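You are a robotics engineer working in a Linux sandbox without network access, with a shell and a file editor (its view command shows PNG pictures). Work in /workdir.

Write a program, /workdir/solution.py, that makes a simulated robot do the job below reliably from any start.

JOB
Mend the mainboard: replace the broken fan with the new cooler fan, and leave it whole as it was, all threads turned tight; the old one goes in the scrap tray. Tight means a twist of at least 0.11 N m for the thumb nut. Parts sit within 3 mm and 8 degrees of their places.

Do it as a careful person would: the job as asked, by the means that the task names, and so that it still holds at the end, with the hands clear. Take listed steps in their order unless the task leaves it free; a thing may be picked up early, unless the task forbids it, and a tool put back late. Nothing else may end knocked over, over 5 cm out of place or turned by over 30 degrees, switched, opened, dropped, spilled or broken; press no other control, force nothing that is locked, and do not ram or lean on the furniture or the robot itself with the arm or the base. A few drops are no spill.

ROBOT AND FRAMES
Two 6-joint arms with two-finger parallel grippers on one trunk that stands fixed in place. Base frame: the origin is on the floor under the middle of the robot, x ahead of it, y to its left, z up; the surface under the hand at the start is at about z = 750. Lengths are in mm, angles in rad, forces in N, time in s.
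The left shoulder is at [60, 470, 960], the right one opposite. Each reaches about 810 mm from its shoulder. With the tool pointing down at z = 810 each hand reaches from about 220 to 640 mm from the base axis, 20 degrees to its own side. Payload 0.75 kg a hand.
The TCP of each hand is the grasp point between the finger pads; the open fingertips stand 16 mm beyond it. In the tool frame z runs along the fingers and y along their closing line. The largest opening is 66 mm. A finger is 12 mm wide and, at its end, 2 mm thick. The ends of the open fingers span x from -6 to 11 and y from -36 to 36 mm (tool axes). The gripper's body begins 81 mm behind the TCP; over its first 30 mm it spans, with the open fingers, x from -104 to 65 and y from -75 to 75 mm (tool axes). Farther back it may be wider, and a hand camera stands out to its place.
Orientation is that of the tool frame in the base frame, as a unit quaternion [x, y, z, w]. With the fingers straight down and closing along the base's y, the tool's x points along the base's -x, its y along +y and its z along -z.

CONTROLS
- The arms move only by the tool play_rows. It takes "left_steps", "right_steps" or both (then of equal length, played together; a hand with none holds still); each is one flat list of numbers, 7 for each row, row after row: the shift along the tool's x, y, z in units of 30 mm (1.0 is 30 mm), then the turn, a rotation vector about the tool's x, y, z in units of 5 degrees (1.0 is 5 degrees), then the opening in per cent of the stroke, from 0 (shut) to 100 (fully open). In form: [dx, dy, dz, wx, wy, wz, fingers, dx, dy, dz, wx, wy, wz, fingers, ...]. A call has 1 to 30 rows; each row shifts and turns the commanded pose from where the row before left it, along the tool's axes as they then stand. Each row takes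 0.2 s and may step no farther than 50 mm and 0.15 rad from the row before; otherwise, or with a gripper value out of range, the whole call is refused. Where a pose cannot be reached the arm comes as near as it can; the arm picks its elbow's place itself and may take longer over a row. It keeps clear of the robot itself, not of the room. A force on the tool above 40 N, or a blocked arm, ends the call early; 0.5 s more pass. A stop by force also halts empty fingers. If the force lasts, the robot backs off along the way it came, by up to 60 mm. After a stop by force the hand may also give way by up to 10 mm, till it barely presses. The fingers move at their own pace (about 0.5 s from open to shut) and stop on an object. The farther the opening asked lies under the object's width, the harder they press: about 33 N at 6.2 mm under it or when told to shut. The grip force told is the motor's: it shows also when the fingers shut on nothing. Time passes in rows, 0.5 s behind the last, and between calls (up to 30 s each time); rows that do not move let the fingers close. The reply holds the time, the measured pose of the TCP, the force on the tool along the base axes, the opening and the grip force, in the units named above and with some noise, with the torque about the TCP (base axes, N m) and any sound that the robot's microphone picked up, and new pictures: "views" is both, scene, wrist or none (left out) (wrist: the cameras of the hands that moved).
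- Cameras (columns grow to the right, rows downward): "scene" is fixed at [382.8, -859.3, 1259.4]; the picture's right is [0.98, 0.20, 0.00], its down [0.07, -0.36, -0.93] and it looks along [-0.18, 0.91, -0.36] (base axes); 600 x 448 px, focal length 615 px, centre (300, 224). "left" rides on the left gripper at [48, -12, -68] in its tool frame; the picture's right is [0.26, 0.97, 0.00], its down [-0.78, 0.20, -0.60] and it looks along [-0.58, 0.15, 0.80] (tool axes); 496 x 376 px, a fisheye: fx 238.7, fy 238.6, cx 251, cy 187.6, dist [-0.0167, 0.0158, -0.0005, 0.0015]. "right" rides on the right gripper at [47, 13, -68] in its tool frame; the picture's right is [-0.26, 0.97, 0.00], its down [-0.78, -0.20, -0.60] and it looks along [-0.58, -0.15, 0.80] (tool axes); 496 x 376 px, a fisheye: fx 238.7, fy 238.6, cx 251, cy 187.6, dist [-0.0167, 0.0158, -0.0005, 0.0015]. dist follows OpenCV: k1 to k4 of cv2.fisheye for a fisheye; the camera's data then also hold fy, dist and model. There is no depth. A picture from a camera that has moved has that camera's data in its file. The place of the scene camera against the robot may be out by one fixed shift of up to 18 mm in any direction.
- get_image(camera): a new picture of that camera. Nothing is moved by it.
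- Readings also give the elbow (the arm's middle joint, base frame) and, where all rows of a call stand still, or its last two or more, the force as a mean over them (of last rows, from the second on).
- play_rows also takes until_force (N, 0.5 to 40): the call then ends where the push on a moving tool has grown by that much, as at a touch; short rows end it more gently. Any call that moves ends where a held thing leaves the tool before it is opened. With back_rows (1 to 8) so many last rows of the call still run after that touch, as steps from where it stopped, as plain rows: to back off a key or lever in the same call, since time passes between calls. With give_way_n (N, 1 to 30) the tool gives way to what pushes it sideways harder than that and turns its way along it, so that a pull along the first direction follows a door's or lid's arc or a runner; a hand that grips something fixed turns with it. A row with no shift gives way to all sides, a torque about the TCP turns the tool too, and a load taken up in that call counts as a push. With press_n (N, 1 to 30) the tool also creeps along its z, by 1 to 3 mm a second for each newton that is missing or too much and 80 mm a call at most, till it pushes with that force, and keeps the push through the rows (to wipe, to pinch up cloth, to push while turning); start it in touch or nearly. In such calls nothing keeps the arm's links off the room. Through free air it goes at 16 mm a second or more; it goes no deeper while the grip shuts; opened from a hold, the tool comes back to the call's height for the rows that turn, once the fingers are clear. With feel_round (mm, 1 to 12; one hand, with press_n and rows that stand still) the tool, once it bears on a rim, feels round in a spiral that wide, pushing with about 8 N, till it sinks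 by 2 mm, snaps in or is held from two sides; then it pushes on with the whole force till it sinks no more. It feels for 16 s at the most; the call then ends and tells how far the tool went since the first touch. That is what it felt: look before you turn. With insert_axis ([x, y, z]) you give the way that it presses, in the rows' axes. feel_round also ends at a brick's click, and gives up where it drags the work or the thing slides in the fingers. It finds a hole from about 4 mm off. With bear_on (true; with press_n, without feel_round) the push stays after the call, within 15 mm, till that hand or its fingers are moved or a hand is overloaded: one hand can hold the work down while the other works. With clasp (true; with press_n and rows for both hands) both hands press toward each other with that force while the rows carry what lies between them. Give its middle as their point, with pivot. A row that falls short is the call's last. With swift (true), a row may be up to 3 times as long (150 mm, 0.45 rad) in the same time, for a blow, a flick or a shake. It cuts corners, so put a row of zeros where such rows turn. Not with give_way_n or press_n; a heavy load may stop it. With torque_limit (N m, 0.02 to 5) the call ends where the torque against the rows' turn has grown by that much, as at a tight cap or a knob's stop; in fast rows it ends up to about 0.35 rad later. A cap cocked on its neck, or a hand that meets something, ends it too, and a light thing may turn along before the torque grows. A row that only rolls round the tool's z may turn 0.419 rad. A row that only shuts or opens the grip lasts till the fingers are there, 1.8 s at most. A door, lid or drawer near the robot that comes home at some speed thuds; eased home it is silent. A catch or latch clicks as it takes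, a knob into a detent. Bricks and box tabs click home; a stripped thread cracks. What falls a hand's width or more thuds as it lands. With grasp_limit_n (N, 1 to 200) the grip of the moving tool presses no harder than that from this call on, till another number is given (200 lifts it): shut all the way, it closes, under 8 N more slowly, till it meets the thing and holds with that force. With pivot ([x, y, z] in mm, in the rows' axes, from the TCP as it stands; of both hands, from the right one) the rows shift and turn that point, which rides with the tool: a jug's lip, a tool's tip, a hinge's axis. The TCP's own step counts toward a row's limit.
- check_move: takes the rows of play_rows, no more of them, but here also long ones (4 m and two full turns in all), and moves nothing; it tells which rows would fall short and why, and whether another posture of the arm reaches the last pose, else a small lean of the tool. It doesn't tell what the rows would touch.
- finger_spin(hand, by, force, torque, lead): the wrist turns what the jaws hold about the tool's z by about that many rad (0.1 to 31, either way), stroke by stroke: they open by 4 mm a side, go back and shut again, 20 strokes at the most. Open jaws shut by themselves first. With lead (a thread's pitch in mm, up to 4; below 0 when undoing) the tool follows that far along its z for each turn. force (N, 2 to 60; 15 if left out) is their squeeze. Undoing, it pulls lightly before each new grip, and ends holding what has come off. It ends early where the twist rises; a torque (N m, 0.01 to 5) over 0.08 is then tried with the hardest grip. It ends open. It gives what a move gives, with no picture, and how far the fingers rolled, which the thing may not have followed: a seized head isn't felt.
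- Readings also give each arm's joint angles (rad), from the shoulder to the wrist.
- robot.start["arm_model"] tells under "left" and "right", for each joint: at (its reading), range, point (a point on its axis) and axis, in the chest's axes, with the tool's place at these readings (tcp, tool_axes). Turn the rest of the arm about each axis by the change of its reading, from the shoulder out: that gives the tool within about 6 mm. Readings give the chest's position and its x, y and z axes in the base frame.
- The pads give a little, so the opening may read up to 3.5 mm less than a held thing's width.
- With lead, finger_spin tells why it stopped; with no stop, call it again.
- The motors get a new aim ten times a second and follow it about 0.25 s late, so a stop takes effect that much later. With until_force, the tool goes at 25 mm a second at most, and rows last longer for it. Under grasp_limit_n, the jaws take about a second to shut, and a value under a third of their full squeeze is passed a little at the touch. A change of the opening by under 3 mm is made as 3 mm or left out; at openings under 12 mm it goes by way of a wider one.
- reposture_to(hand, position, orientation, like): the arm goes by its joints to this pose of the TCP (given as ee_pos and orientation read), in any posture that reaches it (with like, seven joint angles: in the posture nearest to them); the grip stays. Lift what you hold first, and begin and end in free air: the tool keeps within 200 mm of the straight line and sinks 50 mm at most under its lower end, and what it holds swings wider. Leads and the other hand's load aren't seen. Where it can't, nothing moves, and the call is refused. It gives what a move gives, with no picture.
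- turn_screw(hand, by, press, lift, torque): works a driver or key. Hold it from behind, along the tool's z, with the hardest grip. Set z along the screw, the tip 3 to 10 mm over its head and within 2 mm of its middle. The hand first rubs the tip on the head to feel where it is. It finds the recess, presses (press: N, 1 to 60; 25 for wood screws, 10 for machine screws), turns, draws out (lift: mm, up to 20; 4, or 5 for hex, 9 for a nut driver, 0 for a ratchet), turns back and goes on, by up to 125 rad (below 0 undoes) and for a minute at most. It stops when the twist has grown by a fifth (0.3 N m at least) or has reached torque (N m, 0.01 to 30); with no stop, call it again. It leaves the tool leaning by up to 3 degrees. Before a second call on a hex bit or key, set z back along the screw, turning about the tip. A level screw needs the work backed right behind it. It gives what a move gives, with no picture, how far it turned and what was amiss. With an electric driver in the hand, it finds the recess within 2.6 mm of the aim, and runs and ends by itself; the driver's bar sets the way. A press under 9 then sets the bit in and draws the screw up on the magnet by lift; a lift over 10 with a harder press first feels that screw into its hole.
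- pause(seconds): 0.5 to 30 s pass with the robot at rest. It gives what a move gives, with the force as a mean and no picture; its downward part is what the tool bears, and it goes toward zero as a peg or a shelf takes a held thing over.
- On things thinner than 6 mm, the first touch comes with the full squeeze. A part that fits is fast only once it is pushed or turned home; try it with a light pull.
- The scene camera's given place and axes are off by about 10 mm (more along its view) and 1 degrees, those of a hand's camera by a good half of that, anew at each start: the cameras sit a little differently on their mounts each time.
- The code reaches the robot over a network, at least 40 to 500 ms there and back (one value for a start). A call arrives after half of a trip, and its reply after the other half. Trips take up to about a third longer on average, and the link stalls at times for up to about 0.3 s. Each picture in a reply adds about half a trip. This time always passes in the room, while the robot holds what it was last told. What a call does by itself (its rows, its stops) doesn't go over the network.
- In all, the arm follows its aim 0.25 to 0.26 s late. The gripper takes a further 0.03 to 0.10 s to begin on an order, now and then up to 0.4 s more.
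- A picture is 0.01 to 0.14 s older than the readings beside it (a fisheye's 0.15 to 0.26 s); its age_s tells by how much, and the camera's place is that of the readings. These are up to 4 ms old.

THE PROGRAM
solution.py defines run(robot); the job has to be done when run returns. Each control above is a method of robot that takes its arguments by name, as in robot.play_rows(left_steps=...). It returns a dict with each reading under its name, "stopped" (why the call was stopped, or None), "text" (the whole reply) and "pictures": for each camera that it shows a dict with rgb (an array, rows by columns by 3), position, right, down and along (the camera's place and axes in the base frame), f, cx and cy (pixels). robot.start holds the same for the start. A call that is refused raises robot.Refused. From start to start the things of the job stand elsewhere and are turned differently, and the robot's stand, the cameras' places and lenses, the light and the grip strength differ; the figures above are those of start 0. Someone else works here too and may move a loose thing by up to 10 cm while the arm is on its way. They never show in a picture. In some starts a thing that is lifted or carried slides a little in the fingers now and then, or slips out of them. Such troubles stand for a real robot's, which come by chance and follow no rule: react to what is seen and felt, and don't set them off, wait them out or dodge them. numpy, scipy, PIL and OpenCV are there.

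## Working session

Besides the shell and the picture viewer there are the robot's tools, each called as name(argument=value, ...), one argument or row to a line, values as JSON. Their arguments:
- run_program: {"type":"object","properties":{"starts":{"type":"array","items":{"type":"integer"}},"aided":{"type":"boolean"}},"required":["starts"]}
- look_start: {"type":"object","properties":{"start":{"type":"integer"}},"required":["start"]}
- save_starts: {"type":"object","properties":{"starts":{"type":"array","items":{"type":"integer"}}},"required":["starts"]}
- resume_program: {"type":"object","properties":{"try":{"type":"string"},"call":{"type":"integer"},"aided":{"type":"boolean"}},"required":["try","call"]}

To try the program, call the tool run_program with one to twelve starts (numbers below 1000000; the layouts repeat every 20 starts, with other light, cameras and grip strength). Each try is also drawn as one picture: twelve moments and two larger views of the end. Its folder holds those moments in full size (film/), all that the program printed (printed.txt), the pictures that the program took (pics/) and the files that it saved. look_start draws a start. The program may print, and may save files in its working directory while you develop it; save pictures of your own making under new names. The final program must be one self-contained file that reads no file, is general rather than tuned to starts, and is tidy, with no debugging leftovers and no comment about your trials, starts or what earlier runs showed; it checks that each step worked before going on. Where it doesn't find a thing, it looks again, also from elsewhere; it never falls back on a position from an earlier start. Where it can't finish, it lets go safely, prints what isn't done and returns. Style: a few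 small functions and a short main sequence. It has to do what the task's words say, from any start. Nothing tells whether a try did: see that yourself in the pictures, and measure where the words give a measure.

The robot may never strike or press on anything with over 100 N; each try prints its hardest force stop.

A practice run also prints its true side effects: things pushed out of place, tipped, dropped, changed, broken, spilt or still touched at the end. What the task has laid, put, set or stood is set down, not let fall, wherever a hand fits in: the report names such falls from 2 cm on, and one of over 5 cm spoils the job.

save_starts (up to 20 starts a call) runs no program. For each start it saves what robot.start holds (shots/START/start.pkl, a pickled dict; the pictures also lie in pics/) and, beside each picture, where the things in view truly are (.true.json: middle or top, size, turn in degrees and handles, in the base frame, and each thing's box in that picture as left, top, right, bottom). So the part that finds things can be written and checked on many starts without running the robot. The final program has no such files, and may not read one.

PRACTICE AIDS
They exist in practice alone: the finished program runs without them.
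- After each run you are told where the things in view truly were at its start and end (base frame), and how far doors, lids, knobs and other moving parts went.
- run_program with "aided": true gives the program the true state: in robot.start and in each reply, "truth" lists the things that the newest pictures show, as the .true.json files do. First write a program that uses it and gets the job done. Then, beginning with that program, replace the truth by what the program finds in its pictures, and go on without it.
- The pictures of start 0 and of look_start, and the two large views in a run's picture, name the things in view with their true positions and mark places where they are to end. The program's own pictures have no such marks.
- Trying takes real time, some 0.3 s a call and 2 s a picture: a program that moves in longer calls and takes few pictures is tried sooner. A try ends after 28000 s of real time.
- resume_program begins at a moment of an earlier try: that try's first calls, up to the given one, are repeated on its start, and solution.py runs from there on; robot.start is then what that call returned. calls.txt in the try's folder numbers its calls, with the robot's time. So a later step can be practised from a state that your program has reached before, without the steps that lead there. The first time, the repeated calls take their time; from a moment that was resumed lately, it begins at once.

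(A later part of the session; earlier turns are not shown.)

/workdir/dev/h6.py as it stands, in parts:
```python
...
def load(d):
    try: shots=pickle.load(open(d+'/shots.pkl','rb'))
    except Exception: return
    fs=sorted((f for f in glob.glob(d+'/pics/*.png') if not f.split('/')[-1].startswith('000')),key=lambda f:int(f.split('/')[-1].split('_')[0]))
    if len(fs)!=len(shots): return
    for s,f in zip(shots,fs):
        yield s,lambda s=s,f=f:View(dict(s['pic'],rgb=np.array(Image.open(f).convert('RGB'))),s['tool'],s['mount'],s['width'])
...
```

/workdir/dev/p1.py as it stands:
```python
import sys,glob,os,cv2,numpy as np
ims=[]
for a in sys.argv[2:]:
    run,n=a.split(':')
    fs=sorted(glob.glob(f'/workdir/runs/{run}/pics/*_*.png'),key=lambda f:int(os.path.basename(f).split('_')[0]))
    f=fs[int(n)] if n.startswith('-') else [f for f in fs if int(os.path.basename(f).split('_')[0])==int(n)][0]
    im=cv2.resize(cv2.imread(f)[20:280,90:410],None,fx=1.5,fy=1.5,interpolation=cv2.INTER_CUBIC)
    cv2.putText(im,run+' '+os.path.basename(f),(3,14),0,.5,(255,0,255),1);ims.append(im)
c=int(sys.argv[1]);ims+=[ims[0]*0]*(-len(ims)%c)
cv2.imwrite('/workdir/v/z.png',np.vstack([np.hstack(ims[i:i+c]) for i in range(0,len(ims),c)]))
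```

run_program(
  starts=[88,89,90,91,92,93,94,95,96,97,98,99],
)

```text
start 88: the program ran to its end; ended at 1742 s after 1067 calls; force stops 0; side effects: none; picture: runs/053_start88/film.png
truly, at the start (base frame, mm): mainboard middle [322.0, -256.0, 805.0], turned -107.0 degrees; cooler fan middle [370.0, 5.0, 757.0], turned -82.0 degrees; air duct middle [322.0, -256.0, 820.0], turned -107.0 degrees; dust filter middle [322.0, -256.0, 831.0], turned -107.0 degrees; fan grille middle [322.0, -256.0, 840.0], turned -107.0 degrees; brass spacer middle [308.0, -231.0, 849.0], turned -107.0 degrees; brass spacer middle [335.0, -281.0, 849.0], turned -107.0 degrees; thumb nut middle [308.0, -231.0, 860.0], turned -107.0 degrees; thumb nut middle [335.0, -281.0, 860.0], turned -107.0 degrees; broken fan middle [322.0, -256.0, 805.0], turned -107.0 degrees; scrap top [352.0, 93.0, 754.0], turned -167.0 degrees; scrap tray middle [352.0, 93.0, 765.0], turned -167.0 degrees; patch lead middle [552.0, 9.0, 753.0]; steel parts dish middle [540.0, 185.0, 771.0], turned -90.0 degrees; left patch plug middle [618.0, 10.0, 757.0], turned -90.0 degrees; hard drive middle [542.0, -185.0, 760.0], turned -89.0 degrees
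truly, at the end (base frame, mm): mainboard middle [320.0, -257.0, 805.0], turned -107.0 degrees; cooler fan middle [320.0, -257.0, 805.0], turned -107.0 degrees; air duct middle [320.0, -257.0, 820.0], turned -107.0 degrees; dust filter middle [320.0, -257.0, 831.0], turned -107.0 degrees; fan grille middle [320.0, -257.0, 840.0], turned -107.0 degrees; brass spacer middle [306.0, -232.0, 849.0], turned -92.0 degrees; brass spacer middle [333.0, -282.0, 849.0], turned -107.0 degrees; thumb nut middle [307.0, -232.0, 860.0], turned 152.0 degrees; thumb nut middle [334.0, -281.0, 860.0], turned 142.0 degrees; broken fan middle [352.0, 101.0, 761.0], turned -106.0 degrees; scrap top [354.0, 98.0, 754.0], turned -168.0 degrees; cross screwdriver middle [485.0, -605.0, 765.0], turned -86.0 degrees; hard drive middle [542.0, -445.0, 760.0], turned -89.0 degrees; scrap tray middle [354.0, 98.0, 765.0], turned -168.0 degrees; usb stick middle [550.0, -620.0, 754.0], turned -80.0 degrees; dock clone button middle [609.0, -535.0, 777.0], slid to -0.0 (shut 0.0, open 2.0)
truly, parts that move: dock clone button slides from 0 (shut) to 2 (open) mm: -0 at the start, -0 to -0 on the way, -0 at the end; dock erase button slides from 0 (shut) to 2 (open) mm: -0 at the start, -0 to -0 on the way, -0 at the end; dock test button slides from 0 (shut) to 2 (open) mm: -0 at the start, -0 to -0 on the way, -0 at the end
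The fan is replaced and both thumb nuts are tight.

start 89: the program ran to its end; ended at 2055 s after 1027 calls; force stops 0; side effects: none; picture: runs/053_start89/film.png
truly, at the start (base frame, mm): mainboard middle [385.0, -126.0, 805.0], turned -96.0 degrees; cooler fan middle [420.0, 58.0, 757.0], turned -85.0 degrees; air duct middle [385.0, -126.0, 820.0], turned -96.0 degrees; dust filter middle [385.0, -126.0, 831.0], turned -96.0 degrees; fan grille middle [385.0, -126.0, 840.0], turned -96.0 degrees; brass spacer middle [367.0, -104.0, 849.0], turned -96.0 degrees; brass spacer middle [403.0, -148.0, 849.0], turned -96.0 degrees; thumb nut middle [367.0, -104.0, 860.0], turned -96.0 degrees; thumb nut middle [403.0, -148.0, 860.0], turned -96.0 degrees; broken fan middle [385.0, -126.0, 805.0], turned -96.0 degrees; scrap top [390.0, 235.0, 754.0], turned -92.0 degrees; scrap tray middle [390.0, 235.0, 765.0], turned -92.0 degrees; patch lead middle [603.0, 109.0, 753.0]; hard drive middle [592.0, -85.0, 760.0], turned -89.0 degrees; hard drive middle [593.0, -216.0, 760.0], turned -91.0 degrees; hard drive middle [592.0, -345.0, 760.0], turned -89.0 degrees
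truly, at the end (base frame, mm): mainboard middle [383.0, -126.0, 805.0], turned -96.0 degrees; cooler fan middle [383.0, -126.0, 805.0], turned -96.0 degrees; air duct middle [383.0, -126.0, 820.0], turned -96.0 degrees; dust filter middle [383.0, -126.0, 831.0], turned -96.0 degrees; fan grille middle [383.0, -126.0, 840.0], turned -96.0 degrees; brass spacer middle [365.0, -104.0, 849.0], turned -96.0 degrees; brass spacer middle [401.0, -147.0, 849.0], turned -95.0 degrees; thumb nut middle [365.0, -104.0, 860.0], turned 158.0 degrees; thumb nut middle [401.0, -148.0, 860.0], turned 107.0 degrees; broken fan middle [391.0, 232.0, 761.0], turned -96.0 degrees; scrap top [390.0, 237.0, 754.0], turned -92.0 degrees; scrap tray middle [390.0, 237.0, 765.0], turned -92.0 degrees; cross screwdriver middle [535.0, -505.0, 765.0], turned -86.0 degrees; usb stick middle [600.0, -520.0, 754.0], turned -80.0 degrees; memory module middle [540.0, -720.0, 752.0], turned 2.0 degrees; dock test button middle [659.0, -480.0, 777.0], slid to -0.0 (shut 0.0, open 2.0)
truly, parts that move: dock clone button slides from 0 (shut) to 2 (open) mm: -0 at the start, -0 to -0 on the way, -0 at the end; dock test button slides from 0 (shut) to 2 (open) mm: -0 at the start, -0 to -0 on the way, -0 at the end; dock erase button slides from 0 (shut) to 2 (open) mm: -0 at the start, -0 to -0 on the way, -0 at the end
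The fan is replaced and both thumb nuts are tight.

start 90: the program ran to its end; ended at 1562 s after 1056 calls; force stops 0; side effects: none; picture: runs/053_start90/film.png
truly, at the start (base frame, mm): mainboard middle [450.0, -266.0, 805.0], turned -88.0 degrees; cooler fan middle [504.0, -41.0, 757.0], turned -83.0 degrees; air duct middle [450.0, -266.0, 820.0], turned -88.0 degrees; dust filter middle [450.0, -266.0, 831.0], turned -88.0 degrees; fan grille middle [450.0, -266.0, 840.0], turned -88.0 degrees; brass spacer middle [429.0, -247.0, 849.0], turned -88.0 degrees; brass spacer middle [471.0, -285.0, 849.0], turned -88.0 degrees; thumb nut middle [429.0, -247.0, 860.0], turned -88.0 degrees; thumb nut middle [471.0, -285.0, 860.0], turned -88.0 degrees; broken fan middle [450.0, -266.0, 805.0], turned -88.0 degrees; scrap top [440.0, 135.0, 754.0], turned -92.0 degrees; scrap tray middle [440.0, 135.0, 765.0], turned -92.0 degrees; cross screwdriver middle [585.0, -605.0, 765.0], turned -86.0 degrees; hard drive middle [642.0, -445.0, 760.0], turned -89.0 degrees; hard drive middle [643.0, -316.0, 760.0], turned -91.0 degrees; patch lead middle [652.0, 9.0, 753.0]
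truly, at the end (base frame, mm): mainboard middle [449.0, -266.0, 805.0], turned -88.0 degrees; cooler fan middle [449.0, -266.0, 805.0], turned -88.0 degrees; air duct middle [449.0, -266.0, 820.0], turned -88.0 degrees; dust filter middle [449.0, -266.0, 831.0], turned -88.0 degrees; fan grille middle [449.0, -266.0, 840.0], turned -88.0 degrees; brass spacer middle [428.0, -247.0, 849.0], turned -88.0 degrees; brass spacer middle [469.0, -285.0, 849.0], turned -88.0 degrees; thumb nut middle [428.0, -247.0, 860.0], turned -177.0 degrees; thumb nut middle [470.0, -285.0, 860.0], turned -166.0 degrees; broken fan middle [443.0, 130.0, 761.0], turned -88.0 degrees; scrap top [440.0, 135.0, 754.0], turned -92.0 degrees; scrap tray middle [440.0, 135.0, 765.0], turned -92.0 degrees; cross screwdriver middle [585.0, -605.0, 765.0], turned -86.0 degrees; hard drive middle [642.0, -445.0, 760.0], turned -89.0 degrees; usb stick middle [650.0, -620.0, 754.0], turned -80.0 degrees; hard drive middle [643.0, -316.0, 760.0], turned -91.0 degrees
truly, parts that move: dock clone button slides from 0 (shut) to 2 (open) mm: -0 at the start, -0 to -0 on the way, -0 at the end; label print button slides from 0 (shut) to 2 (open) mm: -0 at the start, -0 to -0 on the way, -0 at the end; dock test button slides from 0 (shut) to 2 (open) mm: -0 at the start, -0 to -0 on the way, -0 at the end; dock erase button slides from 0 (shut) to 2 (open) mm: -0 at the start, -0 to -0 on the way, -0 at the end
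The fan is replaced and both thumb nuts are tight.

start 91: the program ran to its end; ended at 1642 s after 1013 calls; force stops 0; side effects: none; picture: runs/053_start91/film.png
truly, at the start (base frame, mm): mainboard middle [328.0, -119.0, 805.0], turned -81.0 degrees; cooler fan middle [363.0, 71.0, 757.0], turned -81.0 degrees; air duct middle [328.0, -119.0, 820.0], turned -81.0 degrees; dust filter middle [328.0, -119.0, 831.0], turned -81.0 degrees; fan grille middle [328.0, -119.0, 840.0], turned -81.0 degrees; brass spacer middle [305.0, -103.0, 849.0], turned -81.0 degrees; brass spacer middle [351.0, -136.0, 849.0], turned -81.0 degrees; thumb nut middle [305.0, -103.0, 860.0], turned -81.0 degrees; thumb nut middle [351.0, -136.0, 860.0], turned -81.0 degrees; broken fan middle [328.0, -119.0, 805.0], turned -81.0 degrees; scrap top [340.0, 185.0, 754.0], turned -92.0 degrees; scrap tray middle [340.0, 185.0, 765.0], turned -92.0 degrees; patch lead middle [553.0, 59.0, 753.0]; hard drive middle [542.0, -135.0, 760.0], turned -89.0 degrees; hard drive middle [543.0, -266.0, 760.0], turned -91.0 degrees; steel parts dish middle [540.0, 235.0, 771.0], turned -90.0 degrees
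truly, at the end (base frame, mm): mainboard middle [328.0, -120.0, 805.0], turned -81.0 degrees; cooler fan middle [328.0, -120.0, 805.0], turned -80.0 degrees; air duct middle [328.0, -120.0, 820.0], turned -80.0 degrees; dust filter middle [328.0, -120.0, 831.0], turned -80.0 degrees; fan grille middle [328.0, -120.0, 840.0], turned -80.0 degrees; brass spacer middle [305.0, -104.0, 849.0], turned -80.0 degrees; brass spacer middle [351.0, -136.0, 849.0], turned -80.0 degrees; thumb nut middle [305.0, -103.0, 860.0], turned -169.0 degrees; thumb nut middle [351.0, -136.0, 860.0], turned 177.0 degrees; broken fan middle [341.0, 184.0, 761.0], turned -81.0 degrees; scrap top [340.0, 185.0, 754.0], turned -92.0 degrees; cross screwdriver middle [485.0, -555.0, 765.0], turned -86.0 degrees; scrap tray middle [340.0, 185.0, 765.0], turned -92.0 degrees; hard drive middle [542.0, -395.0, 760.0], turned -89.0 degrees; usb stick middle [550.0, -570.0, 754.0], turned -80.0 degrees; dock clone button middle [609.0, -485.0, 777.0], slid to -0.0 (shut 0.0, open 2.0)
truly, parts that move: dock clone button slides from 0 (shut) to 2 (open) mm: -0 at the start, -0 to -0 on the way, -0 at the end; dock test button slides from 0 (shut) to 2 (open) mm: -0 at the start, -0 to -0 on the way, -0 at the end; label print button slides from 0 (shut) to 2 (open) mm: -0 at the start, -0 to -0 on the way, -0 at the end
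The fan is replaced and both thumb nuts are tight.

start 92: the program ran to its end; ended at 1457 s after 977 calls; force stops 0; side effects: none; picture: runs/053_start92/film.png
truly, at the start (base frame, mm): mainboard middle [381.0, -184.0, 805.0], turned -89.0 degrees; cooler fan middle [404.0, 54.0, 757.0], turned -79.0 degrees; air duct middle [381.0, -184.0, 820.0], turned -89.0 degrees; dust filter middle [381.0, -184.0, 831.0], turned -89.0 degrees; fan grille middle [381.0, -184.0, 840.0], turned -89.0 degrees; brass spacer middle [361.0, -164.0, 849.0], turned -89.0 degrees; brass spacer middle [402.0, -203.0, 849.0], turned -89.0 degrees; thumb nut middle [361.0, -164.0, 860.0], turned -89.0 degrees; thumb nut middle [402.0, -203.0, 860.0], turned -89.0 degrees; broken fan middle [381.0, -184.0, 805.0], turned -89.0 degrees; scrap top [390.0, 185.0, 754.0], turned -92.0 degrees; scrap tray middle [390.0, 185.0, 765.0], turned -92.0 degrees; patch lead middle [603.0, 59.0, 753.0]; hard drive middle [592.0, -135.0, 760.0], turned -89.0 degrees; hard drive middle [593.0, -266.0, 760.0], turned -91.0 degrees
truly, at the end (base frame, mm): mainboard middle [380.0, -184.0, 805.0], turned -89.0 degrees; cooler fan middle [380.0, -185.0, 805.0], turned -89.0 degrees; air duct middle [381.0, -184.0, 820.0], turned -89.0 degrees; dust filter middle [381.0, -184.0, 831.0], turned -89.0 degrees; fan grille middle [380.0, -184.0, 840.0], turned -89.0 degrees; brass spacer middle [360.0, -165.0, 849.0], turned -89.0 degrees; brass spacer middle [401.0, -204.0, 849.0], turned -89.0 degrees; thumb nut middle [360.0, -165.0, 860.0], turned 163.0 degrees; thumb nut middle [401.0, -204.0, 860.0], turned -170.0 degrees; broken fan middle [391.0, 181.0, 761.0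], turned -89.0 degrees; scrap top [390.0, 185.0, 754.0], turned -92.0 degrees; cross screwdriver middle [535.0, -555.0, 765.0], turned -86.0 degrees; scrap tray middle [390.0, 185.0, 765.0], turned -92.0 degrees; hard drive middle [592.0, -395.0, 760.0], turned -89.0 degrees; usb stick middle [600.0, -570.0, 754.0], turned -80.0 degrees; dock clone button middle [659.0, -485.0, 777.0], slid to -0.0 (shut 0.0, open 2.0)
truly, parts that move: dock clone button slides from 0 (shut) to 2 (open) mm: -0 at the start, -0 to -0 on the way, -0 at the end; dock test button slides from 0 (shut) to 2 (open) mm: -0 at the start, -0 to -0 on the way, -0 at the end; dock erase button slides from 0 (shut) to 2 (open) mm: -0 at the start, -0 to -0 on the way, -0 at the end; label print button slides from 0 (shut) to 2 (open) mm: -0 at the start, -0 to -0 on the way, -0 at the end
The fan is replaced and both thumb nuts are tight.

start 93: the program ran to its end; ended at 1919 s after 1170 calls; force stops 0; side effects: none; picture: runs/053_start93/film.png
truly, at the start (base frame, mm): mainboard middle [374.0, -131.0, 805.0], turned -89.0 degrees; cooler fan middle [415.0, 64.0, 757.0], turned -78.0 degrees; air duct middle [374.0, -131.0, 820.0], turned -89.0 degrees; dust filter middle [374.0, -131.0, 831.0], turned -89.0 degrees; fan grille middle [374.0, -131.0, 840.0], turned -89.0 degrees; brass spacer middle [354.0, -111.0, 849.0], turned -89.0 degrees; brass spacer middle [394.0, -151.0, 849.0], turned -89.0 degrees; thumb nut middle [354.0, -111.0, 860.0], turned -89.0 degrees; thumb nut middle [394.0, -151.0, 860.0], turned -89.0 degrees; broken fan middle [374.0, -131.0, 805.0], turned -89.0 degrees; scrap top [390.0, 235.0, 754.0], turned -92.0 degrees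; hard drive middle [593.0, -216.0, 760.0], turned -91.0 degrees; scrap tray middle [390.0, 235.0, 765.0], turned -92.0 degrees; hard drive middle [592.0, -345.0, 760.0], turned -89.0 degrees; hard drive middle [592.0, -85.0, 760.0], turned -89.0 degrees; cross screwdriver middle [535.0, -505.0, 765.0], turned -86.0 degrees
truly, at the end (base frame, mm): mainboard middle [372.0, -133.0, 805.0], turned -89.0 degrees; cooler fan middle [372.0, -134.0, 805.0], turned -89.0 degrees; air duct middle [372.0, -133.0, 820.0], turned -89.0 degrees; dust filter middle [372.0, -134.0, 831.0], turned -89.0 degrees; fan grille middle [372.0, -134.0, 840.0], turned -89.0 degrees; brass spacer middle [351.0, -114.0, 849.0], turned -104.0 degrees; brass spacer middle [392.0, -153.0, 849.0], turned -89.0 degrees; thumb nut middle [351.0, -114.0, 860.0], turned 124.0 degrees; thumb nut middle [392.0, -153.0, 860.0], turned 128.0 degrees; broken fan middle [391.0, 226.0, 761.0], turned -89.0 degrees; scrap top [390.0, 235.0, 754.0], turned -92.0 degrees; scrap tray middle [390.0, 235.0, 765.0], turned -92.0 degrees; cross screwdriver middle [535.0, -505.0, 765.0], turned -86.0 degrees; usb stick middle [600.0, -520.0, 754.0], turned -80.0 degrees; hard drive middle [592.0, -345.0, 760.0], turned -89.0 degrees; dock test button middle [659.0, -480.0, 777.0], slid to -0.0 (shut 0.0, open 2.0)
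truly, parts that move: dock test button slides from 0 (shut) to 2 (open) mm: -0 at the start, -0 to -0 on the way, -0 at the end; dock erase button slides from 0 (shut) to 2 (open) mm: -0 at the start, -0 to -0 on the way, -0 at the end; dock clone button slides from 0 (shut) to 2 (open) mm: -0 at the start, -0 to -0 on the way, -0 at the end; label print button slides from 0 (shut) to 2 (open) mm: -0 at the start, -0 to -0 on the way, -0 at the end
Mishap: the thumb nut is not where it was.
The fan is replaced and both thumb nuts are tight.

start 94: the program ran to its end; ended at 1652 s after 989 calls; force stops 0; side effects: none; picture: runs/053_start94/film.png
truly, at the start (base frame, mm): mainboard middle [331.0, -149.0, 805.0], turned -103.0 degrees; cooler fan middle [370.0, 155.0, 757.0], turned -82.0 degrees; air duct middle [331.0, -149.0, 820.0], turned -103.0 degrees; dust filter middle [331.0, -149.0, 831.0], turned -103.0 degrees; fan grille middle [331.0, -149.0, 840.0], turned -103.0 degrees; brass spacer middle [316.0, -125.0, 849.0], turned -103.0 degrees; brass spacer middle [346.0, -173.0, 849.0], turned -103.0 degrees; thumb nut middle [316.0, -125.0, 860.0], turned -103.0 degrees; thumb nut middle [346.0, -173.0, 860.0], turned -103.0 degrees; broken fan middle [331.0, -149.0, 805.0], turned -103.0 degrees; scrap top [345.0, 249.0, 754.0], turned -172.0 degrees; hard drive middle [542.0, -35.0, 760.0], turned -89.0 degrees; scrap tray middle [345.0, 249.0, 765.0], turned -172.0 degrees; cross screwdriver middle [485.0, -455.0, 765.0], turned -86.0 degrees; patch lead middle [553.0, 159.0, 753.0]; hard drive middle [543.0, -166.0, 760.0], turned -91.0 degrees
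truly, at the end (base frame, mm): mainboard middle [330.0, -150.0, 805.0], turned -103.0 degrees; cooler fan middle [329.0, -151.0, 805.0], turned -103.0 degrees; air duct middle [330.0, -150.0, 820.0], turned -103.0 degrees; dust filter middle [330.0, -150.0, 831.0], turned -103.0 degrees; fan grille middle [330.0, -150.0, 840.0], turned -103.0 degrees; brass spacer middle [315.0, -126.0, 849.0], turned -103.0 degrees; brass spacer middle [344.0, -174.0, 849.0], turned -103.0 degrees; thumb nut middle [315.0, -126.0, 860.0], turned 88.0 degrees; thumb nut middle [345.0, -174.0, 860.0], turned 107.0 degrees; broken fan middle [342.0, 246.0, 761.0], turned -102.0 degrees; scrap tray middle [345.0, 249.0, 765.0], turned -172.0 degrees; cross screwdriver middle [485.0, -455.0, 765.0], turned -86.0 degrees; usb stick middle [550.0, -470.0, 754.0], turned -80.0 degrees; memory module middle [490.0, -670.0, 752.0], turned 2.0 degrees; dock erase button middle [609.0, -475.0, 777.0], slid to -0.0 (shut 0.0, open 2.0); dock test button middle [609.0, -430.0, 777.0], slid to -0.0 (shut 0.0, open 2.0)
truly, parts that move: dock clone button slides from 0 (shut) to 2 (open) mm: -0 at the start, -0 to -0 on the way, -0 at the end; dock erase button slides from 0 (shut) to 2 (open) mm: -0 at the start, -0 to -0 on the way, -0 at the end; dock test button slides from 0 (shut) to 2 (open) mm: -0 at the start, -0 to -0 on the way, -0 at the end; label print button slides from 0 (shut) to 2 (open) mm: -0 at the start, -0 to -0 on the way, -0 at the end
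Mishap: the broken fan is not where it was.
The fan is replaced and both thumb nuts are tight.

start 95: the program ran to its end; ended at 1246 s after 541 calls; force stops 0; side effects: none; picture: runs/053_start95/film.png
truly, at the start (base frame, mm): mainboard middle [297.0, -286.0, 805.0], turned -87.0 degrees; cooler fan middle [372.0, -90.0, 757.0], turned -89.0 degrees; air duct middle [297.0, -286.0, 820.0], turned -87.0 degrees; dust filter middle [297.0, -286.0, 831.0], turned -87.0 degrees; fan grille middle [297.0, -286.0, 840.0], turned -87.0 degrees; brass spacer middle [276.0, -267.0, 849.0], turned -87.0 degrees; brass spacer middle [318.0, -305.0, 849.0], turned -87.0 degrees; thumb nut middle [276.0, -267.0, 860.0], turned -87.0 degrees; thumb nut middle [318.0, -305.0, 860.0], turned -87.0 degrees; broken fan middle [297.0, -286.0, 805.0], turned -87.0 degrees; scrap top [314.0, 104.0, 754.0], turned -2.0 degrees; computer side cover middle [681.0, 670.0, 905.0], turned -87.0 degrees; hard drive middle [492.0, -445.0, 760.0], turned -89.0 degrees; paper ball middle [588.0, 262.0, 768.0]; case screw middle [500.0, 205.0, 768.0], turned -70.0 degrees; cross screwdriver middle [435.0, -605.0, 765.0], turned -86.0 degrees
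truly, at the end (base frame, mm): mainboard middle [297.0, -287.0, 805.0], turned -87.0 degrees; cooler fan middle [372.0, -90.0, 757.0], turned -89.0 degrees; air duct middle [297.0, -287.0, 820.0], turned -87.0 degrees; dust filter middle [318.0, -536.0, 754.0], turned -103.0 degrees; fan grille middle [367.0, -430.0, 754.0], turned -87.0 degrees; brass spacer middle [329.0, -477.0, 755.0], turned -94.0 degrees; brass spacer middle [253.0, -438.0, 755.0], turned -88.0 degrees; thumb nut middle [278.0, -484.0, 756.0], turned 179.0 degrees; thumb nut middle [296.0, -445.0, 756.0], turned -124.0 degrees; broken fan middle [297.0, -287.0, 805.0], turned -87.0 degrees; scrap top [314.0, 104.0, 754.0], turned -2.0 degrees; cross screwdriver middle [435.0, -605.0, 765.0], turned -86.0 degrees; hard drive middle [492.0, -445.0, 760.0], turned -89.0 degrees; usb stick middle [500.0, -620.0, 754.0], turned -80.0 degrees; dock clone button middle [559.0, -535.0, 777.0], slid to -0.0 (shut 0.0, open 2.0); scrap tray middle [314.0, 104.0, 765.0], turned -2.0 degrees
truly, parts that move: dock clone button slides from 0 (shut) to 2 (open) mm: -0 at the start, -0 to -0 on the way, -0 at the end; dock test button slides from 0 (shut) to 2 (open) mm: -0 at the start, -0 to -0 on the way, -0 at the end; dock erase button slides from 0 (shut) to 2 (open) mm: -0 at the start, -0 to -0 on the way, -0 at the end
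Mishap: something lies under the grille.
Mishap: the grille is not where it was.
Mishap: the dust filter is not on its studs.
Mishap: the dust filter is not where it was.
Mishap: the dust filter is not where it was.
Mishap: the dust filter is not where it was.
Mishap: the dust filter is not where it was.
Mishap: the dust filter is not where it was.
Mishap: the dust filter is not where it was.
Mishap: the dust filter is not where it was.
Mishap: the dust filter is not where it was.
Mishap: the dust filter is not where it was.
Not done: lay_aside (dust filter), lay_aside (air duct), scrap (broken fan), put_on (cooler fan), put_on (air duct), put_on (dust filter), put_on (grille), put_on (spacer), put_on (spacer), put_on (thumb nut), put_on (thumb nut)

start 96: the program ran to its end; ended at 1834 s after 996 calls; force stops 0; side effects: none; picture: runs/053_start96/film.png
truly, at the start (base frame, mm): mainboard middle [340.0, -144.0, 805.0], turned -102.0 degrees; cooler fan middle [370.0, 105.0, 757.0], turned -82.0 degrees; air duct middle [340.0, -144.0, 820.0], turned -102.0 degrees; dust filter middle [340.0, -144.0, 831.0], turned -102.0 degrees; fan grille middle [340.0, -144.0, 840.0], turned -102.0 degrees; brass spacer middle [325.0, -120.0, 849.0], turned -102.0 degrees; brass spacer middle [355.0, -168.0, 849.0], turned -102.0 degrees; thumb nut middle [325.0, -120.0, 860.0], turned -102.0 degrees; thumb nut middle [355.0, -168.0, 860.0], turned -102.0 degrees; broken fan middle [340.0, -144.0, 805.0], turned -102.0 degrees; scrap top [345.0, 217.0, 754.0], turned -49.0 degrees; scrap tray middle [345.0, 217.0, 765.0], turned -49.0 degrees; hard drive middle [542.0, -85.0, 760.0], turned -89.0 degrees; patch lead middle [553.0, 109.0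, 753.0]; right patch plug middle [618.0, 10.0, 757.0], turned -90.0 degrees; left patch plug middle [618.0, 110.0, 757.0], turned -90.0 degrees
truly, at the end (base frame, mm): mainboard middle [339.0, -145.0, 805.0], turned -102.0 degrees; cooler fan middle [339.0, -146.0, 805.0], turned -102.0 degrees; air duct middle [339.0, -146.0, 820.0], turned -102.0 degrees; dust filter middle [339.0, -146.0, 831.0], turned -102.0 degrees; fan grille middle [339.0, -146.0, 840.0], turned -102.0 degrees; brass spacer middle [324.0, -122.0, 849.0], turned -102.0 degrees; brass spacer middle [354.0, -169.0, 849.0], turned -102.0 degrees; thumb nut middle [324.0, -121.0, 860.0], turned 136.0 degrees; thumb nut middle [354.0, -169.0, 860.0], turned -164.0 degrees; broken fan middle [344.0, 223.0, 761.0], turned -102.0 degrees; scrap top [346.0, 222.0, 754.0], turned -49.0 degrees; cross screwdriver middle [485.0, -505.0, 765.0], turned -86.0 degrees; scrap tray middle [346.0, 222.0, 765.0], turned -49.0 degrees; usb stick middle [550.0, -520.0, 754.0], turned -80.0 degrees; hard drive middle [542.0, -345.0, 760.0], turned -89.0 degrees; dock test button middle [609.0, -480.0, 777.0], slid to -0.0 (shut 0.0, open 2.0)
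truly, parts that move: dock test button slides from 0 (shut) to 2 (open) mm: -0 at the start, -0 to -0 on the way, -0 at the end; dock erase button slides from 0 (shut) to 2 (open) mm: -0 at the start, -0 to -0 on the way, -0 at the end; dock clone button slides from 0 (shut) to 2 (open) mm: -0 at the start, -0 to -0 on the way, -0 at the end; label print button slides from 0 (shut) to 2 (open) mm: -0 at the start, -0 to -0 on the way, -0 at the end
The fan is replaced and both thumb nuts are tight.

start 97: the program ran to its end; ended at 1964 s after 1134 calls; force stops 0; side effects: none; picture: runs/053_start97/film.png
truly, at the start (base frame, mm): mainboard middle [346.0, -263.0, 805.0], turned -84.0 degrees; cooler fan middle [390.0, -45.0, 757.0], turned -86.0 degrees; air duct middle [346.0, -263.0, 820.0], turned -84.0 degrees; dust filter middle [346.0, -263.0, 831.0], turned -84.0 degrees; fan grille middle [346.0, -263.0, 840.0], turned -84.0 degrees; brass spacer middle [324.0, -246.0, 849.0], turned -84.0 degrees; brass spacer middle [368.0, -281.0, 849.0], turned -84.0 degrees; thumb nut middle [324.0, -246.0, 860.0], turned -84.0 degrees; thumb nut middle [368.0, -281.0, 860.0], turned -84.0 degrees; broken fan middle [346.0, -263.0, 805.0], turned -84.0 degrees; scrap top [340.0, 135.0, 754.0], turned -92.0 degrees; hard drive middle [542.0, -445.0, 760.0], turned -89.0 degrees; cross screwdriver middle [485.0, -605.0, 765.0], turned -86.0 degrees; hard drive middle [543.0, -316.0, 760.0], turned -91.0 degrees; case screw middle [550.0, 205.0, 768.0], turned -70.0 degrees; computer side cover middle [731.0, 670.0, 905.0], turned -87.0 degrees
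truly, at the end (base frame, mm): mainboard middle [344.0, -265.0, 805.0], turned -85.0 degrees; cooler fan middle [344.0, -265.0, 805.0], turned -85.0 degrees; air duct middle [343.0, -265.0, 820.0], turned -85.0 degrees; dust filter middle [343.0, -265.0, 831.0], turned -85.0 degrees; fan grille middle [343.0, -265.0, 840.0], turned -85.0 degrees; brass spacer middle [322.0, -247.0, 849.0], turned -85.0 degrees; brass spacer middle [366.0, -283.0, 849.0], turned -85.0 degrees; thumb nut middle [322.0, -247.0, 860.0], turned 142.0 degrees; thumb nut middle [366.0, -283.0, 860.0], turned 142.0 degrees; broken fan middle [343.0, 136.0, 761.0], turned -84.0 degrees; scrap top [340.0, 135.0, 754.0], turned -92.0 degrees; cross screwdriver middle [485.0, -605.0, 765.0], turned -86.0 degrees; scrap tray middle [340.0, 135.0, 765.0], turned -92.0 degrees; hard drive middle [542.0, -445.0, 760.0], turned -89.0 degrees; usb stick middle [550.0, -620.0, 754.0], turned -80.0 degrees; dock clone button middle [609.0, -535.0, 777.0], slid to -0.0 (shut 0.0, open 2.0)
truly, parts that move: dock clone button slides from 0 (shut) to 2 (open) mm: -0 at the start, -0 to -0 on the way, -0 at the end; dock test button slides from 0 (shut) to 2 (open) mm: -0 at the start, -0 to -0 on the way, -0 at the end; dock erase button slides from 0 (shut) to 2 (open) mm: -0 at the start, -0 to -0 on the way, -0 at the end; label print button slides from 0 (shut) to 2 (open) mm: -0 at the start, -0 to -0 on the way, -0 at the end
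Mishap: the broken fan is not where it was.
The fan is replaced and both thumb nuts are tight.

start 98: the program ran to its end; ended at 1730 s after 987 calls; force stops 0; side effects: none; picture: runs/053_start98/film.png
truly, at the start (base frame, mm): mainboard middle [338.0, -153.0, 805.0], turned -79.0 degrees; cooler fan middle [370.0, 55.0, 757.0], turned -82.0 degrees; air duct middle [338.0, -153.0, 820.0], turned -79.0 degrees; dust filter middle [338.0, -153.0, 831.0], turned -79.0 degrees; fan grille middle [338.0, -153.0, 840.0], turned -79.0 degrees; brass spacer middle [315.0, -137.0, 849.0], turned -79.0 degrees; brass spacer middle [361.0, -169.0, 849.0], turned -79.0 degrees; thumb nut middle [315.0, -137.0, 860.0], turned -79.0 degrees; thumb nut middle [361.0, -169.0, 860.0], turned -79.0 degrees; broken fan middle [338.0, -153.0, 805.0], turned -79.0 degrees; scrap top [340.0, 185.0, 754.0], turned -92.0 degrees; scrap tray middle [340.0, 185.0, 765.0], turned -92.0 degrees; patch lead middle [552.0, 59.0, 753.0]; hard drive middle [542.0, -135.0, 760.0], turned -88.0 degrees; case screw middle [522.0, 223.0, 768.0], turned 10.0 degrees; left patch plug middle [618.0, 60.0, 757.0], turned -90.0 degrees
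truly, at the end (base frame, mm): mainboard middle [337.0, -154.0, 805.0], turned -80.0 degrees; cooler fan middle [337.0, -155.0, 805.0], turned -80.0 degrees; air duct middle [337.0, -155.0, 820.0], turned -80.0 degrees; dust filter middle [337.0, -154.0, 831.0], turned -80.0 degrees; fan grille middle [337.0, -154.0, 840.0], turned -80.0 degrees; brass spacer middle [313.0, -138.0, 849.0], turned -80.0 degrees; brass spacer middle [360.0, -170.0, 849.0], turned -80.0 degrees; thumb nut middle [314.0, -138.0, 860.0], turned -169.0 degrees; thumb nut middle [360.0, -170.0, 860.0], turned -119.0 degrees; broken fan middle [345.0, 181.0, 761.0], turned -81.0 degrees; scrap top [340.0, 185.0, 754.0], turned -92.0 degrees; cross screwdriver middle [485.0, -555.0, 765.0], turned -86.0 degrees; scrap tray middle [340.0, 185.0, 765.0], turned -92.0 degrees; hard drive middle [542.0, -395.0, 760.0], turned -89.0 degrees; usb stick middle [550.0, -570.0, 754.0], turned -80.0 degrees; dock clone button middle [609.0, -485.0, 777.0], slid to -0.0 (shut 0.0, open 2.0)
truly, parts that move: dock clone button slides from 0 (shut) to 2 (open) mm: -0 at the start, -0 to -0 on the way, -0 at the end; dock test button slides from 0 (shut) to 2 (open) mm: -0 at the start, -0 to -0 on the way, -0 at the end; label print button slides from 0 (shut) to 2 (open) mm: -0 at the start, -0 to -0 on the way, -0 at the end; dock erase button slides from 0 (shut) to 2 (open) mm: -0 at the start, -0 to -0 on the way, -0 at the end
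The fan is replaced and both thumb nuts are tight.

start 99: the program ran to its end; ended at 1690 s after 1145 calls; force stops 0; side effects: none; picture: runs/053_start99/film.png
truly, at the start (base frame, mm): mainboard middle [388.0, -135.0, 805.0], turned -86.0 degrees; cooler fan middle [432.0, 14.0, 757.0], turned -85.0 degrees; air duct middle [388.0, -135.0, 820.0], turned -86.0 degrees; dust filter middle [388.0, -135.0, 831.0], turned -86.0 degrees; fan grille middle [388.0, -135.0, 840.0], turned -86.0 degrees; brass spacer middle [366.0, -117.0, 849.0], turned -86.0 degrees; brass spacer middle [409.0, -153.0, 849.0], turned -86.0 degrees; thumb nut middle [366.0, -117.0, 860.0], turned -86.0 degrees; thumb nut middle [409.0, -153.0, 860.0], turned -86.0 degrees; broken fan middle [388.0, -135.0, 805.0], turned -86.0 degrees; scrap top [390.0, 135.0, 754.0], turned -92.0 degrees; scrap tray middle [390.0, 135.0, 765.0], turned -92.0 degrees; hard drive middle [592.0, -185.0, 760.0], turned -89.0 degrees; hard drive middle [593.0, -316.0, 760.0], turned -91.0 degrees; steel parts dish middle [590.0, 185.0, 771.0], turned -90.0 degrees; patch lead middle [602.0, 9.0, 753.0]
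truly, at the end (base frame, mm): mainboard middle [386.0, -137.0, 805.0], turned -86.0 degrees; cooler fan middle [386.0, -136.0, 805.0], turned -86.0 degrees; air duct middle [386.0, -136.0, 820.0], turned -86.0 degrees; dust filter middle [386.0, -136.0, 831.0], turned -86.0 degrees; fan grille middle [386.0, -137.0, 840.0], turned -86.0 degrees; brass spacer middle [365.0, -118.0, 849.0], turned -86.0 degrees; brass spacer middle [407.0, -156.0, 849.0], turned -83.0 degrees; thumb nut middle [365.0, -118.0, 860.0], turned 171.0 degrees; thumb nut middle [408.0, -155.0, 860.0], turned 133.0 degrees; broken fan middle [396.0, 131.0, 761.0], turned -85.0 degrees; scrap top [390.0, 135.0, 754.0], turned -92.0 degrees; cross screwdriver middle [535.0, -605.0, 765.0], turned -86.0 degrees; scrap tray middle [390.0, 135.0, 765.0], turned -92.0 degrees; hard drive middle [592.0, -445.0, 760.0], turned -89.0 degrees; usb stick middle [600.0, -620.0, 754.0], turned -80.0 degrees; hard drive middle [593.0, -316.0, 760.0], turned -91.0 degrees
truly, parts that move: dock clone button slides from 0 (shut) to 2 (open) mm: -0 at the start, -0 to -0 on the way, -0 at the end; label print button slides from 0 (shut) to 2 (open) mm: -0 at the start, -0 to -0 on the way, -0 at the end; dock erase button slides from 0 (shut) to 2 (open) mm: -0 at the start, -0 to -0 on the way, -0 at the end; dock test button slides from 0 (shut) to 2 (open) mm: -0 at the start, -0 to -0 on the way, -0 at the end
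The fan is replaced and both thumb nuts are tight.
```

```bash
cd /workdir; python3 - <<'E'
import glob,os,json,numpy as np
fs=sorted(glob.glob('/workdir/runs/053_start95/pics/*_*.json'),key=lambda f:int(os.path.basename(f).split('_')[0]))
print(' '.join(os.path.basename(f).split('_')[0]+str(np.round(json.load(open(f))['position']).astype(int).tolist()).replace(' ','') for f in fs if 'true' not in f and int(os.path.basename(f).split('_')[0])>270))
E
```

```text
274[279,-297,952] 279[212,-430,867] 292[214,-428,870] 295[230,-452,1047] 298[239,-261,965] 303[238,-261,952] 307[287,-467,869] 319[290,-466,869] 322[227,-454,1048] 324[258,-279,964] 331[258,-280,918] 341[259,-280,917] 343[259,-279,953] 347[278,-523,868] 356[278,-522,866] 363[256,-517,1046] 394[315,-192,1078] 398[181,-537,984] 400[230,-455,1047] 403[282,-517,916] 408[312,-190,1078] 411[227,-453,1047] 414[207,-566,913] 416[204,-565,868] 421[208,-568,869] 425[326,-421,871] 438[332,-422,874] 441[228,-452,1048] 443[262,-282,965] 447[310,-191,1081] 449[257,-282,970] 451[236,-335,984] 454[314,-233,982] 456[291,-412,985] 458[229,-454,1047] 460[261,-281,977] 464[310,-192,1082] 466[257,-280,970] 469[237,-335,986] 471[315,-234,981] 473[294,-412,986] 475[228,-455,1045] 477[259,-279,976] 482[310,-190,1082] 484[257,-281,969] 486[238,-334,986] 488[313,-232,982] 490[292,-414,987] 492[228,-452,1047] 495[261,-280,976] 499[309,-190,1081] 501[256,-281,971] 503[236,-336,986] 505[313,-234,981] 507[291,-414,984] 510[228,-453,1049] 512[260,-281,978] 516[310,-192,1082] 518[258,-280,970] 520[236,-336,985] 522[315,-235,982] 524[293,-413,987] 527[228,-452,1047] 529[258,-281,976] 533[311,-191,1082] 535[257,-282,970] 537[237,-334,985] 539[315,-233,983] 541[291,-414,985] 544[228,-453,1048] 546[260,-280,974] 550[312,-190,1081] 552[257,-282,970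] 554[237,-335,985] 556[314,-234,983] 558[291,-414,986] 560[229,-452,1049] 563[260,-282,977] 567[312,-191,1081] 569[257,-280,970] 571[237,-336,985] 573[314,-233,982] 575[292,-414,985] 577[229,-452,1046] 579[261,-282,976] 584[309,-191,1082] 586[258,-281,971] 588[236,-336,985] 590[315,-235,982] 592[294,-413,986] 594[226,-452,1049] 596[261,-282,978]
```

```bash
cd /workdir; python3 dev/p1.py 4 $(for n in 324 331 341 343 347 356 398 403 421 443 458 460; do echo 053_start95:$n; done)
```

```text
(no output)
```

View /workdir/v/z.png

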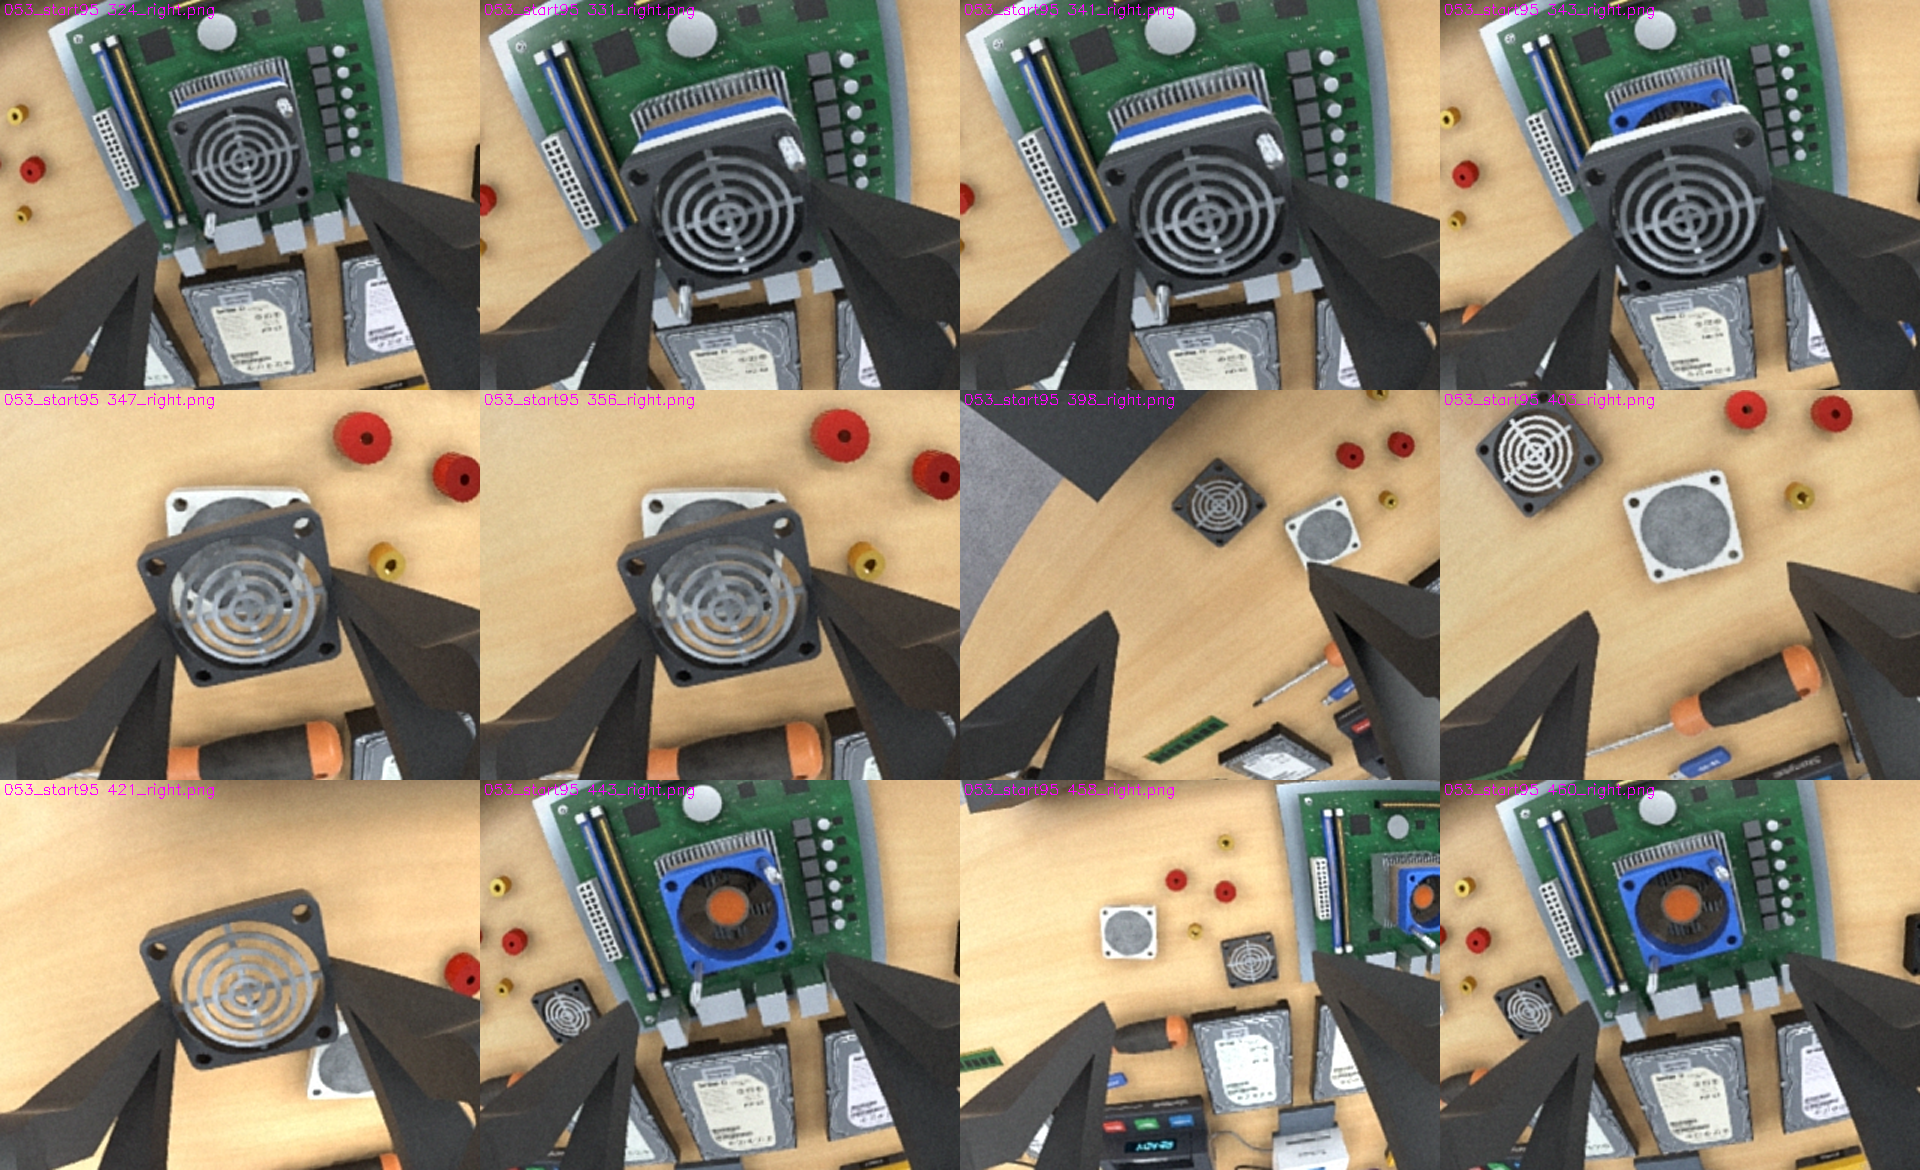

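```bash
cd /workdir; cat build.py; ls src; grep -n "log(" src/g_handling.py | head -20; cat dev/exp_slip.py | head -30; cat dev/nsteps.txt dev/resume.txt; python3 dev/g1.py 051 040 041 038 2>&1 | cut -c1-260 | head -40; python3 build.py dev/dbg.py
```

```text
import sys,glob,re
final='--final' in sys.argv
parts=sorted(glob.glob('/workdir/src/[a-y]_*.py'))
s=''.join(open(p).read() for p in parts)
if final:
    s=''.join(l for l in s.splitlines(True) if not re.match(r'\s*(log|checkpoint)\(',l))
for extra in sys.argv[1:]:
    if not extra.startswith('--'): s+='\n'+open(extra).read()
open('/workdir/solution.py','w').write(s.rstrip()+'\n')
compile(s,'solution.py','exec');print(len(s.splitlines()),'lines')
a_geometry.py
b_models.py
c_vision.py
d_arm.py
e_calibrate.py
f_bench.py
g_handling.py
h_job.py
27:    log('shut', part.name, arm.width, arm.reply[arm.side + '_grip_force'], held[:3, 3], arm.reply[arm.side + '_contact_force'], 'call', CALLS[0])
39:            log('  depth', part.name, attempt, arm.held[2, 3] - TIP)
83:    log('down', part.name, show(inv(place) @ standing), arm.reply[arm.side + '_contact_force'])
102:    log('put away', part.name, show(part.place))
117:                log('shift', part.name, arm.side, show(place), show(grip))
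164:            log('  slide', caught, show(inv(bench.board @ part.seat) @ arm.tool @ arm.held), arm.force.tolist(), aside)
180:        log('  peck', off_seat(bench, arm), arm.reply[arm.side + '_contact_force'])
194:    log('seat', part.name, None if seen is None else show(inv(seat) @ seen))
209:    log('nut at', height)
243:            log('  twist', arm.q[5], twists[-1], 9 * (arm.aim - arm.q)[5], arm.width)
249:            log('tight', twist, hard_strokes)
# deliberate slips: open the fingers a little in mid travel, for chosen carries
_travel = Arm.travel
PLAN = {}
def travel(self, goal):
    part = self.load
    caller = sys._getframe(1).f_code.co_name
    key = (part.name if part else None, caller)
    if part and PLAN.get(key):
        share, height = PLAN[key].pop()
        T = self.tool.copy(); T[:2, 3] += share * (goal - T)[:2, 3]; T[2, 3] = max(T[2, 3], CLEAR - 5)
        _travel(self, T)
        if height is not None: self.move(raised(self.tool, TABLE + height + 17 - self.tool[2, 3]), 10)
        log('SLIP', part.name, share, height)
        w = self.width
        try: self.play([self.aim] * 4, [w + 5] * 4)
        except Mishap: pass
        self.play([self.aim] * 4, [0] * 4)
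    return _travel(self, goal)
Arm.travel = travel
_run2 = run
def run(robot):
    k = int(open('/workdir/dev/slip.txt').read()) + int(abs(robot.start['left_ee_pos'][0] + robot.start['left_ee_pos'][2]) * 10)
    rng = np.random.default_rng(k)
    PLAN[('grille', 'set_down')] = [(rng.uniform(.3, .8), None)]
    PLAN[('dust filter', 'over_seat')] = [(1.0, None)]
    PLAN[('thumb nut', 'over_seat')] = [(rng.uniform(.9, .94), None)]
    _run2(robot)
1
/workdir/runs/041_start49/cp0394.pkl
('air duct', 'bench') 38 believed [0.7 0.9 1.2 1.6 1.7] seen [0.6 0.7 0.7 0.8 0.9 1.5 1.5]
('air duct', 'take_from_stack') 39 believed [0.4 0.5 1.  1.8 2.3] seen [-0.4  0.1  0.4  0.8  1.3  2.4  2.6]
('broken fan', 'bench') 38 believed [0.2 0.5 1.2 1.8 2.1] seen [0.4 0.5 0.6 1.1 1.3 2.7 3. ]
('broken fan', 'take_from_stack') 38 believed [0.5 0.6 1.1 1.4 2. ] seen [0.7 0.8 0.8 1.  1.2 2.  2.3]
('cooler fan', 'bench') 63 believed [0.6 0.9 1.5 3.7 4.5] seen [0.7 0.8 0.9 1.1 1.3 2.8 3.1]
('dust filter', 'bench') 38 believed [0.6 0.6 1.1 1.5 1.7] seen [0.5 0.6 0.6 0.8 1.  1.5 1.8]
('dust filter', 'take_from_stack') 39 believed [0.5 0.5 1.1 1.9 2.3] seen [0.5 0.6 0.6 1.  1.3 2.3 3. ]
('grille', 'bench') 38 believed [0.5 0.9 1.3 1.8 1.9] seen [0.6 0.7 0.8 1.  1.1 1.6 1.7]
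('grille', 'take_from_stack') 39 believed [0.6 0.6 1.1 1.6 1.9] seen [0.2 0.3 0.5 1.1 1.6 2.5 2.7]
('spacer', 'bench') 76 believed [0.6 0.7 1.3 1.7 2.4] seen [0.1 0.1 0.2 0.6 1.  1.8 1.9]
('spacer', 'take_from_stack') 77 believed [-0.1  0.4  1.   1.6  1.9] seen [-0.2  0.   0.2  0.9  1.2  2.3  2.8]
('thumb nut', 'bench') 76 believed [0.5 0.7 1.1 1.6 1.8] seen [-0.1 -0.   0.1  0.6  0.9  1.7  2.3]
('thumb nut', 'take_from_stack') 78 believed [0.3 0.5 1.2 1.8 2.9] seen [-1.4 -0.5 -0.1  0.5  0.8  1.6  2.4]
('air duct', 'see_load_and_board<put_on', 1.0, -4.89, '051_start66')
('air duct', 'see_load_and_board<take_from_stack', 1.1, -4.21, '051_start66')
('air duct', 'set_down<shift', 1.4, -6.05, '038_start52')
('air duct', 'set_down<shift', 1.8, -5.74, '040_start1005')
('broken fan', 'set_down<scrap', 0.9, -5.9, '038_start51')
('broken fan', 'set_down<scrap', 1.3, -3.98, '040_start1097')
('broken fan', 'set_down<scrap', 1.7, -2.59, '051_start72')
('broken fan', 'set_down<shift', 1.2, -4.46, '038_start51')
('cooler fan', 'set_down<shift', 1.0, -5.19, '051_start74')
('cooler fan', 'set_down<shift', 3.6, -6.32, '038_start53')
('cooler fan', 'set_down<shift', 5.1, -5.69, '038_start52')
('dust filter', 'see_load_and_board<put_on', 1.8, -5.04, '038_start46')
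('dust filter', 'set_down<shift', 0.6, -4.25, '051_start68')
('dust filter', 'set_down<shift', 3.0, -5.23, '040_start1005')
('grille', 'set_down<shift', 1.0, -3.46, '051_start74')
('grille', 'set_down<shift', 1.1, -4.6, '051_start66')
('spacer', 'see_load_and_board<line_up', -1.1, -2.07, '040_start1070')
('spacer', 'see_load_and_board<put_on', 1.2, -3.95, '040_start1105')
('spacer', 'see_load_and_board<take_from_stack', 0.8, -4.28, '038_start49')
('spacer', 'see_load_and_board<take_from_stack', 1.2, -4.05, '040_start1070')
('spacer', 'see_load_and_board<take_from_stack', 1.5, -6.67, '051_start62')
('spacer', 'set_down<shift', 0.6, -2.32, '051_start68')
('spacer', 'take_from_bench<put_on', 0.9, -7.09, '038_start1035')

grille [-0.5 -0.4 -0.4 -0.2 -0.1 -0.1 -0.   0.   0.   0.   0.1  0.2  0.2  0.2
  0.3  0.4  0.4  0.4  0.4  0.5  0.5  0.5  0.5  0.5  0.6  0.6  0.6  0.7
  0.8  0.8  0.8  0.8  0.9  1.   1.   1.   1.1  1.2  1.6]
1255 lines
```

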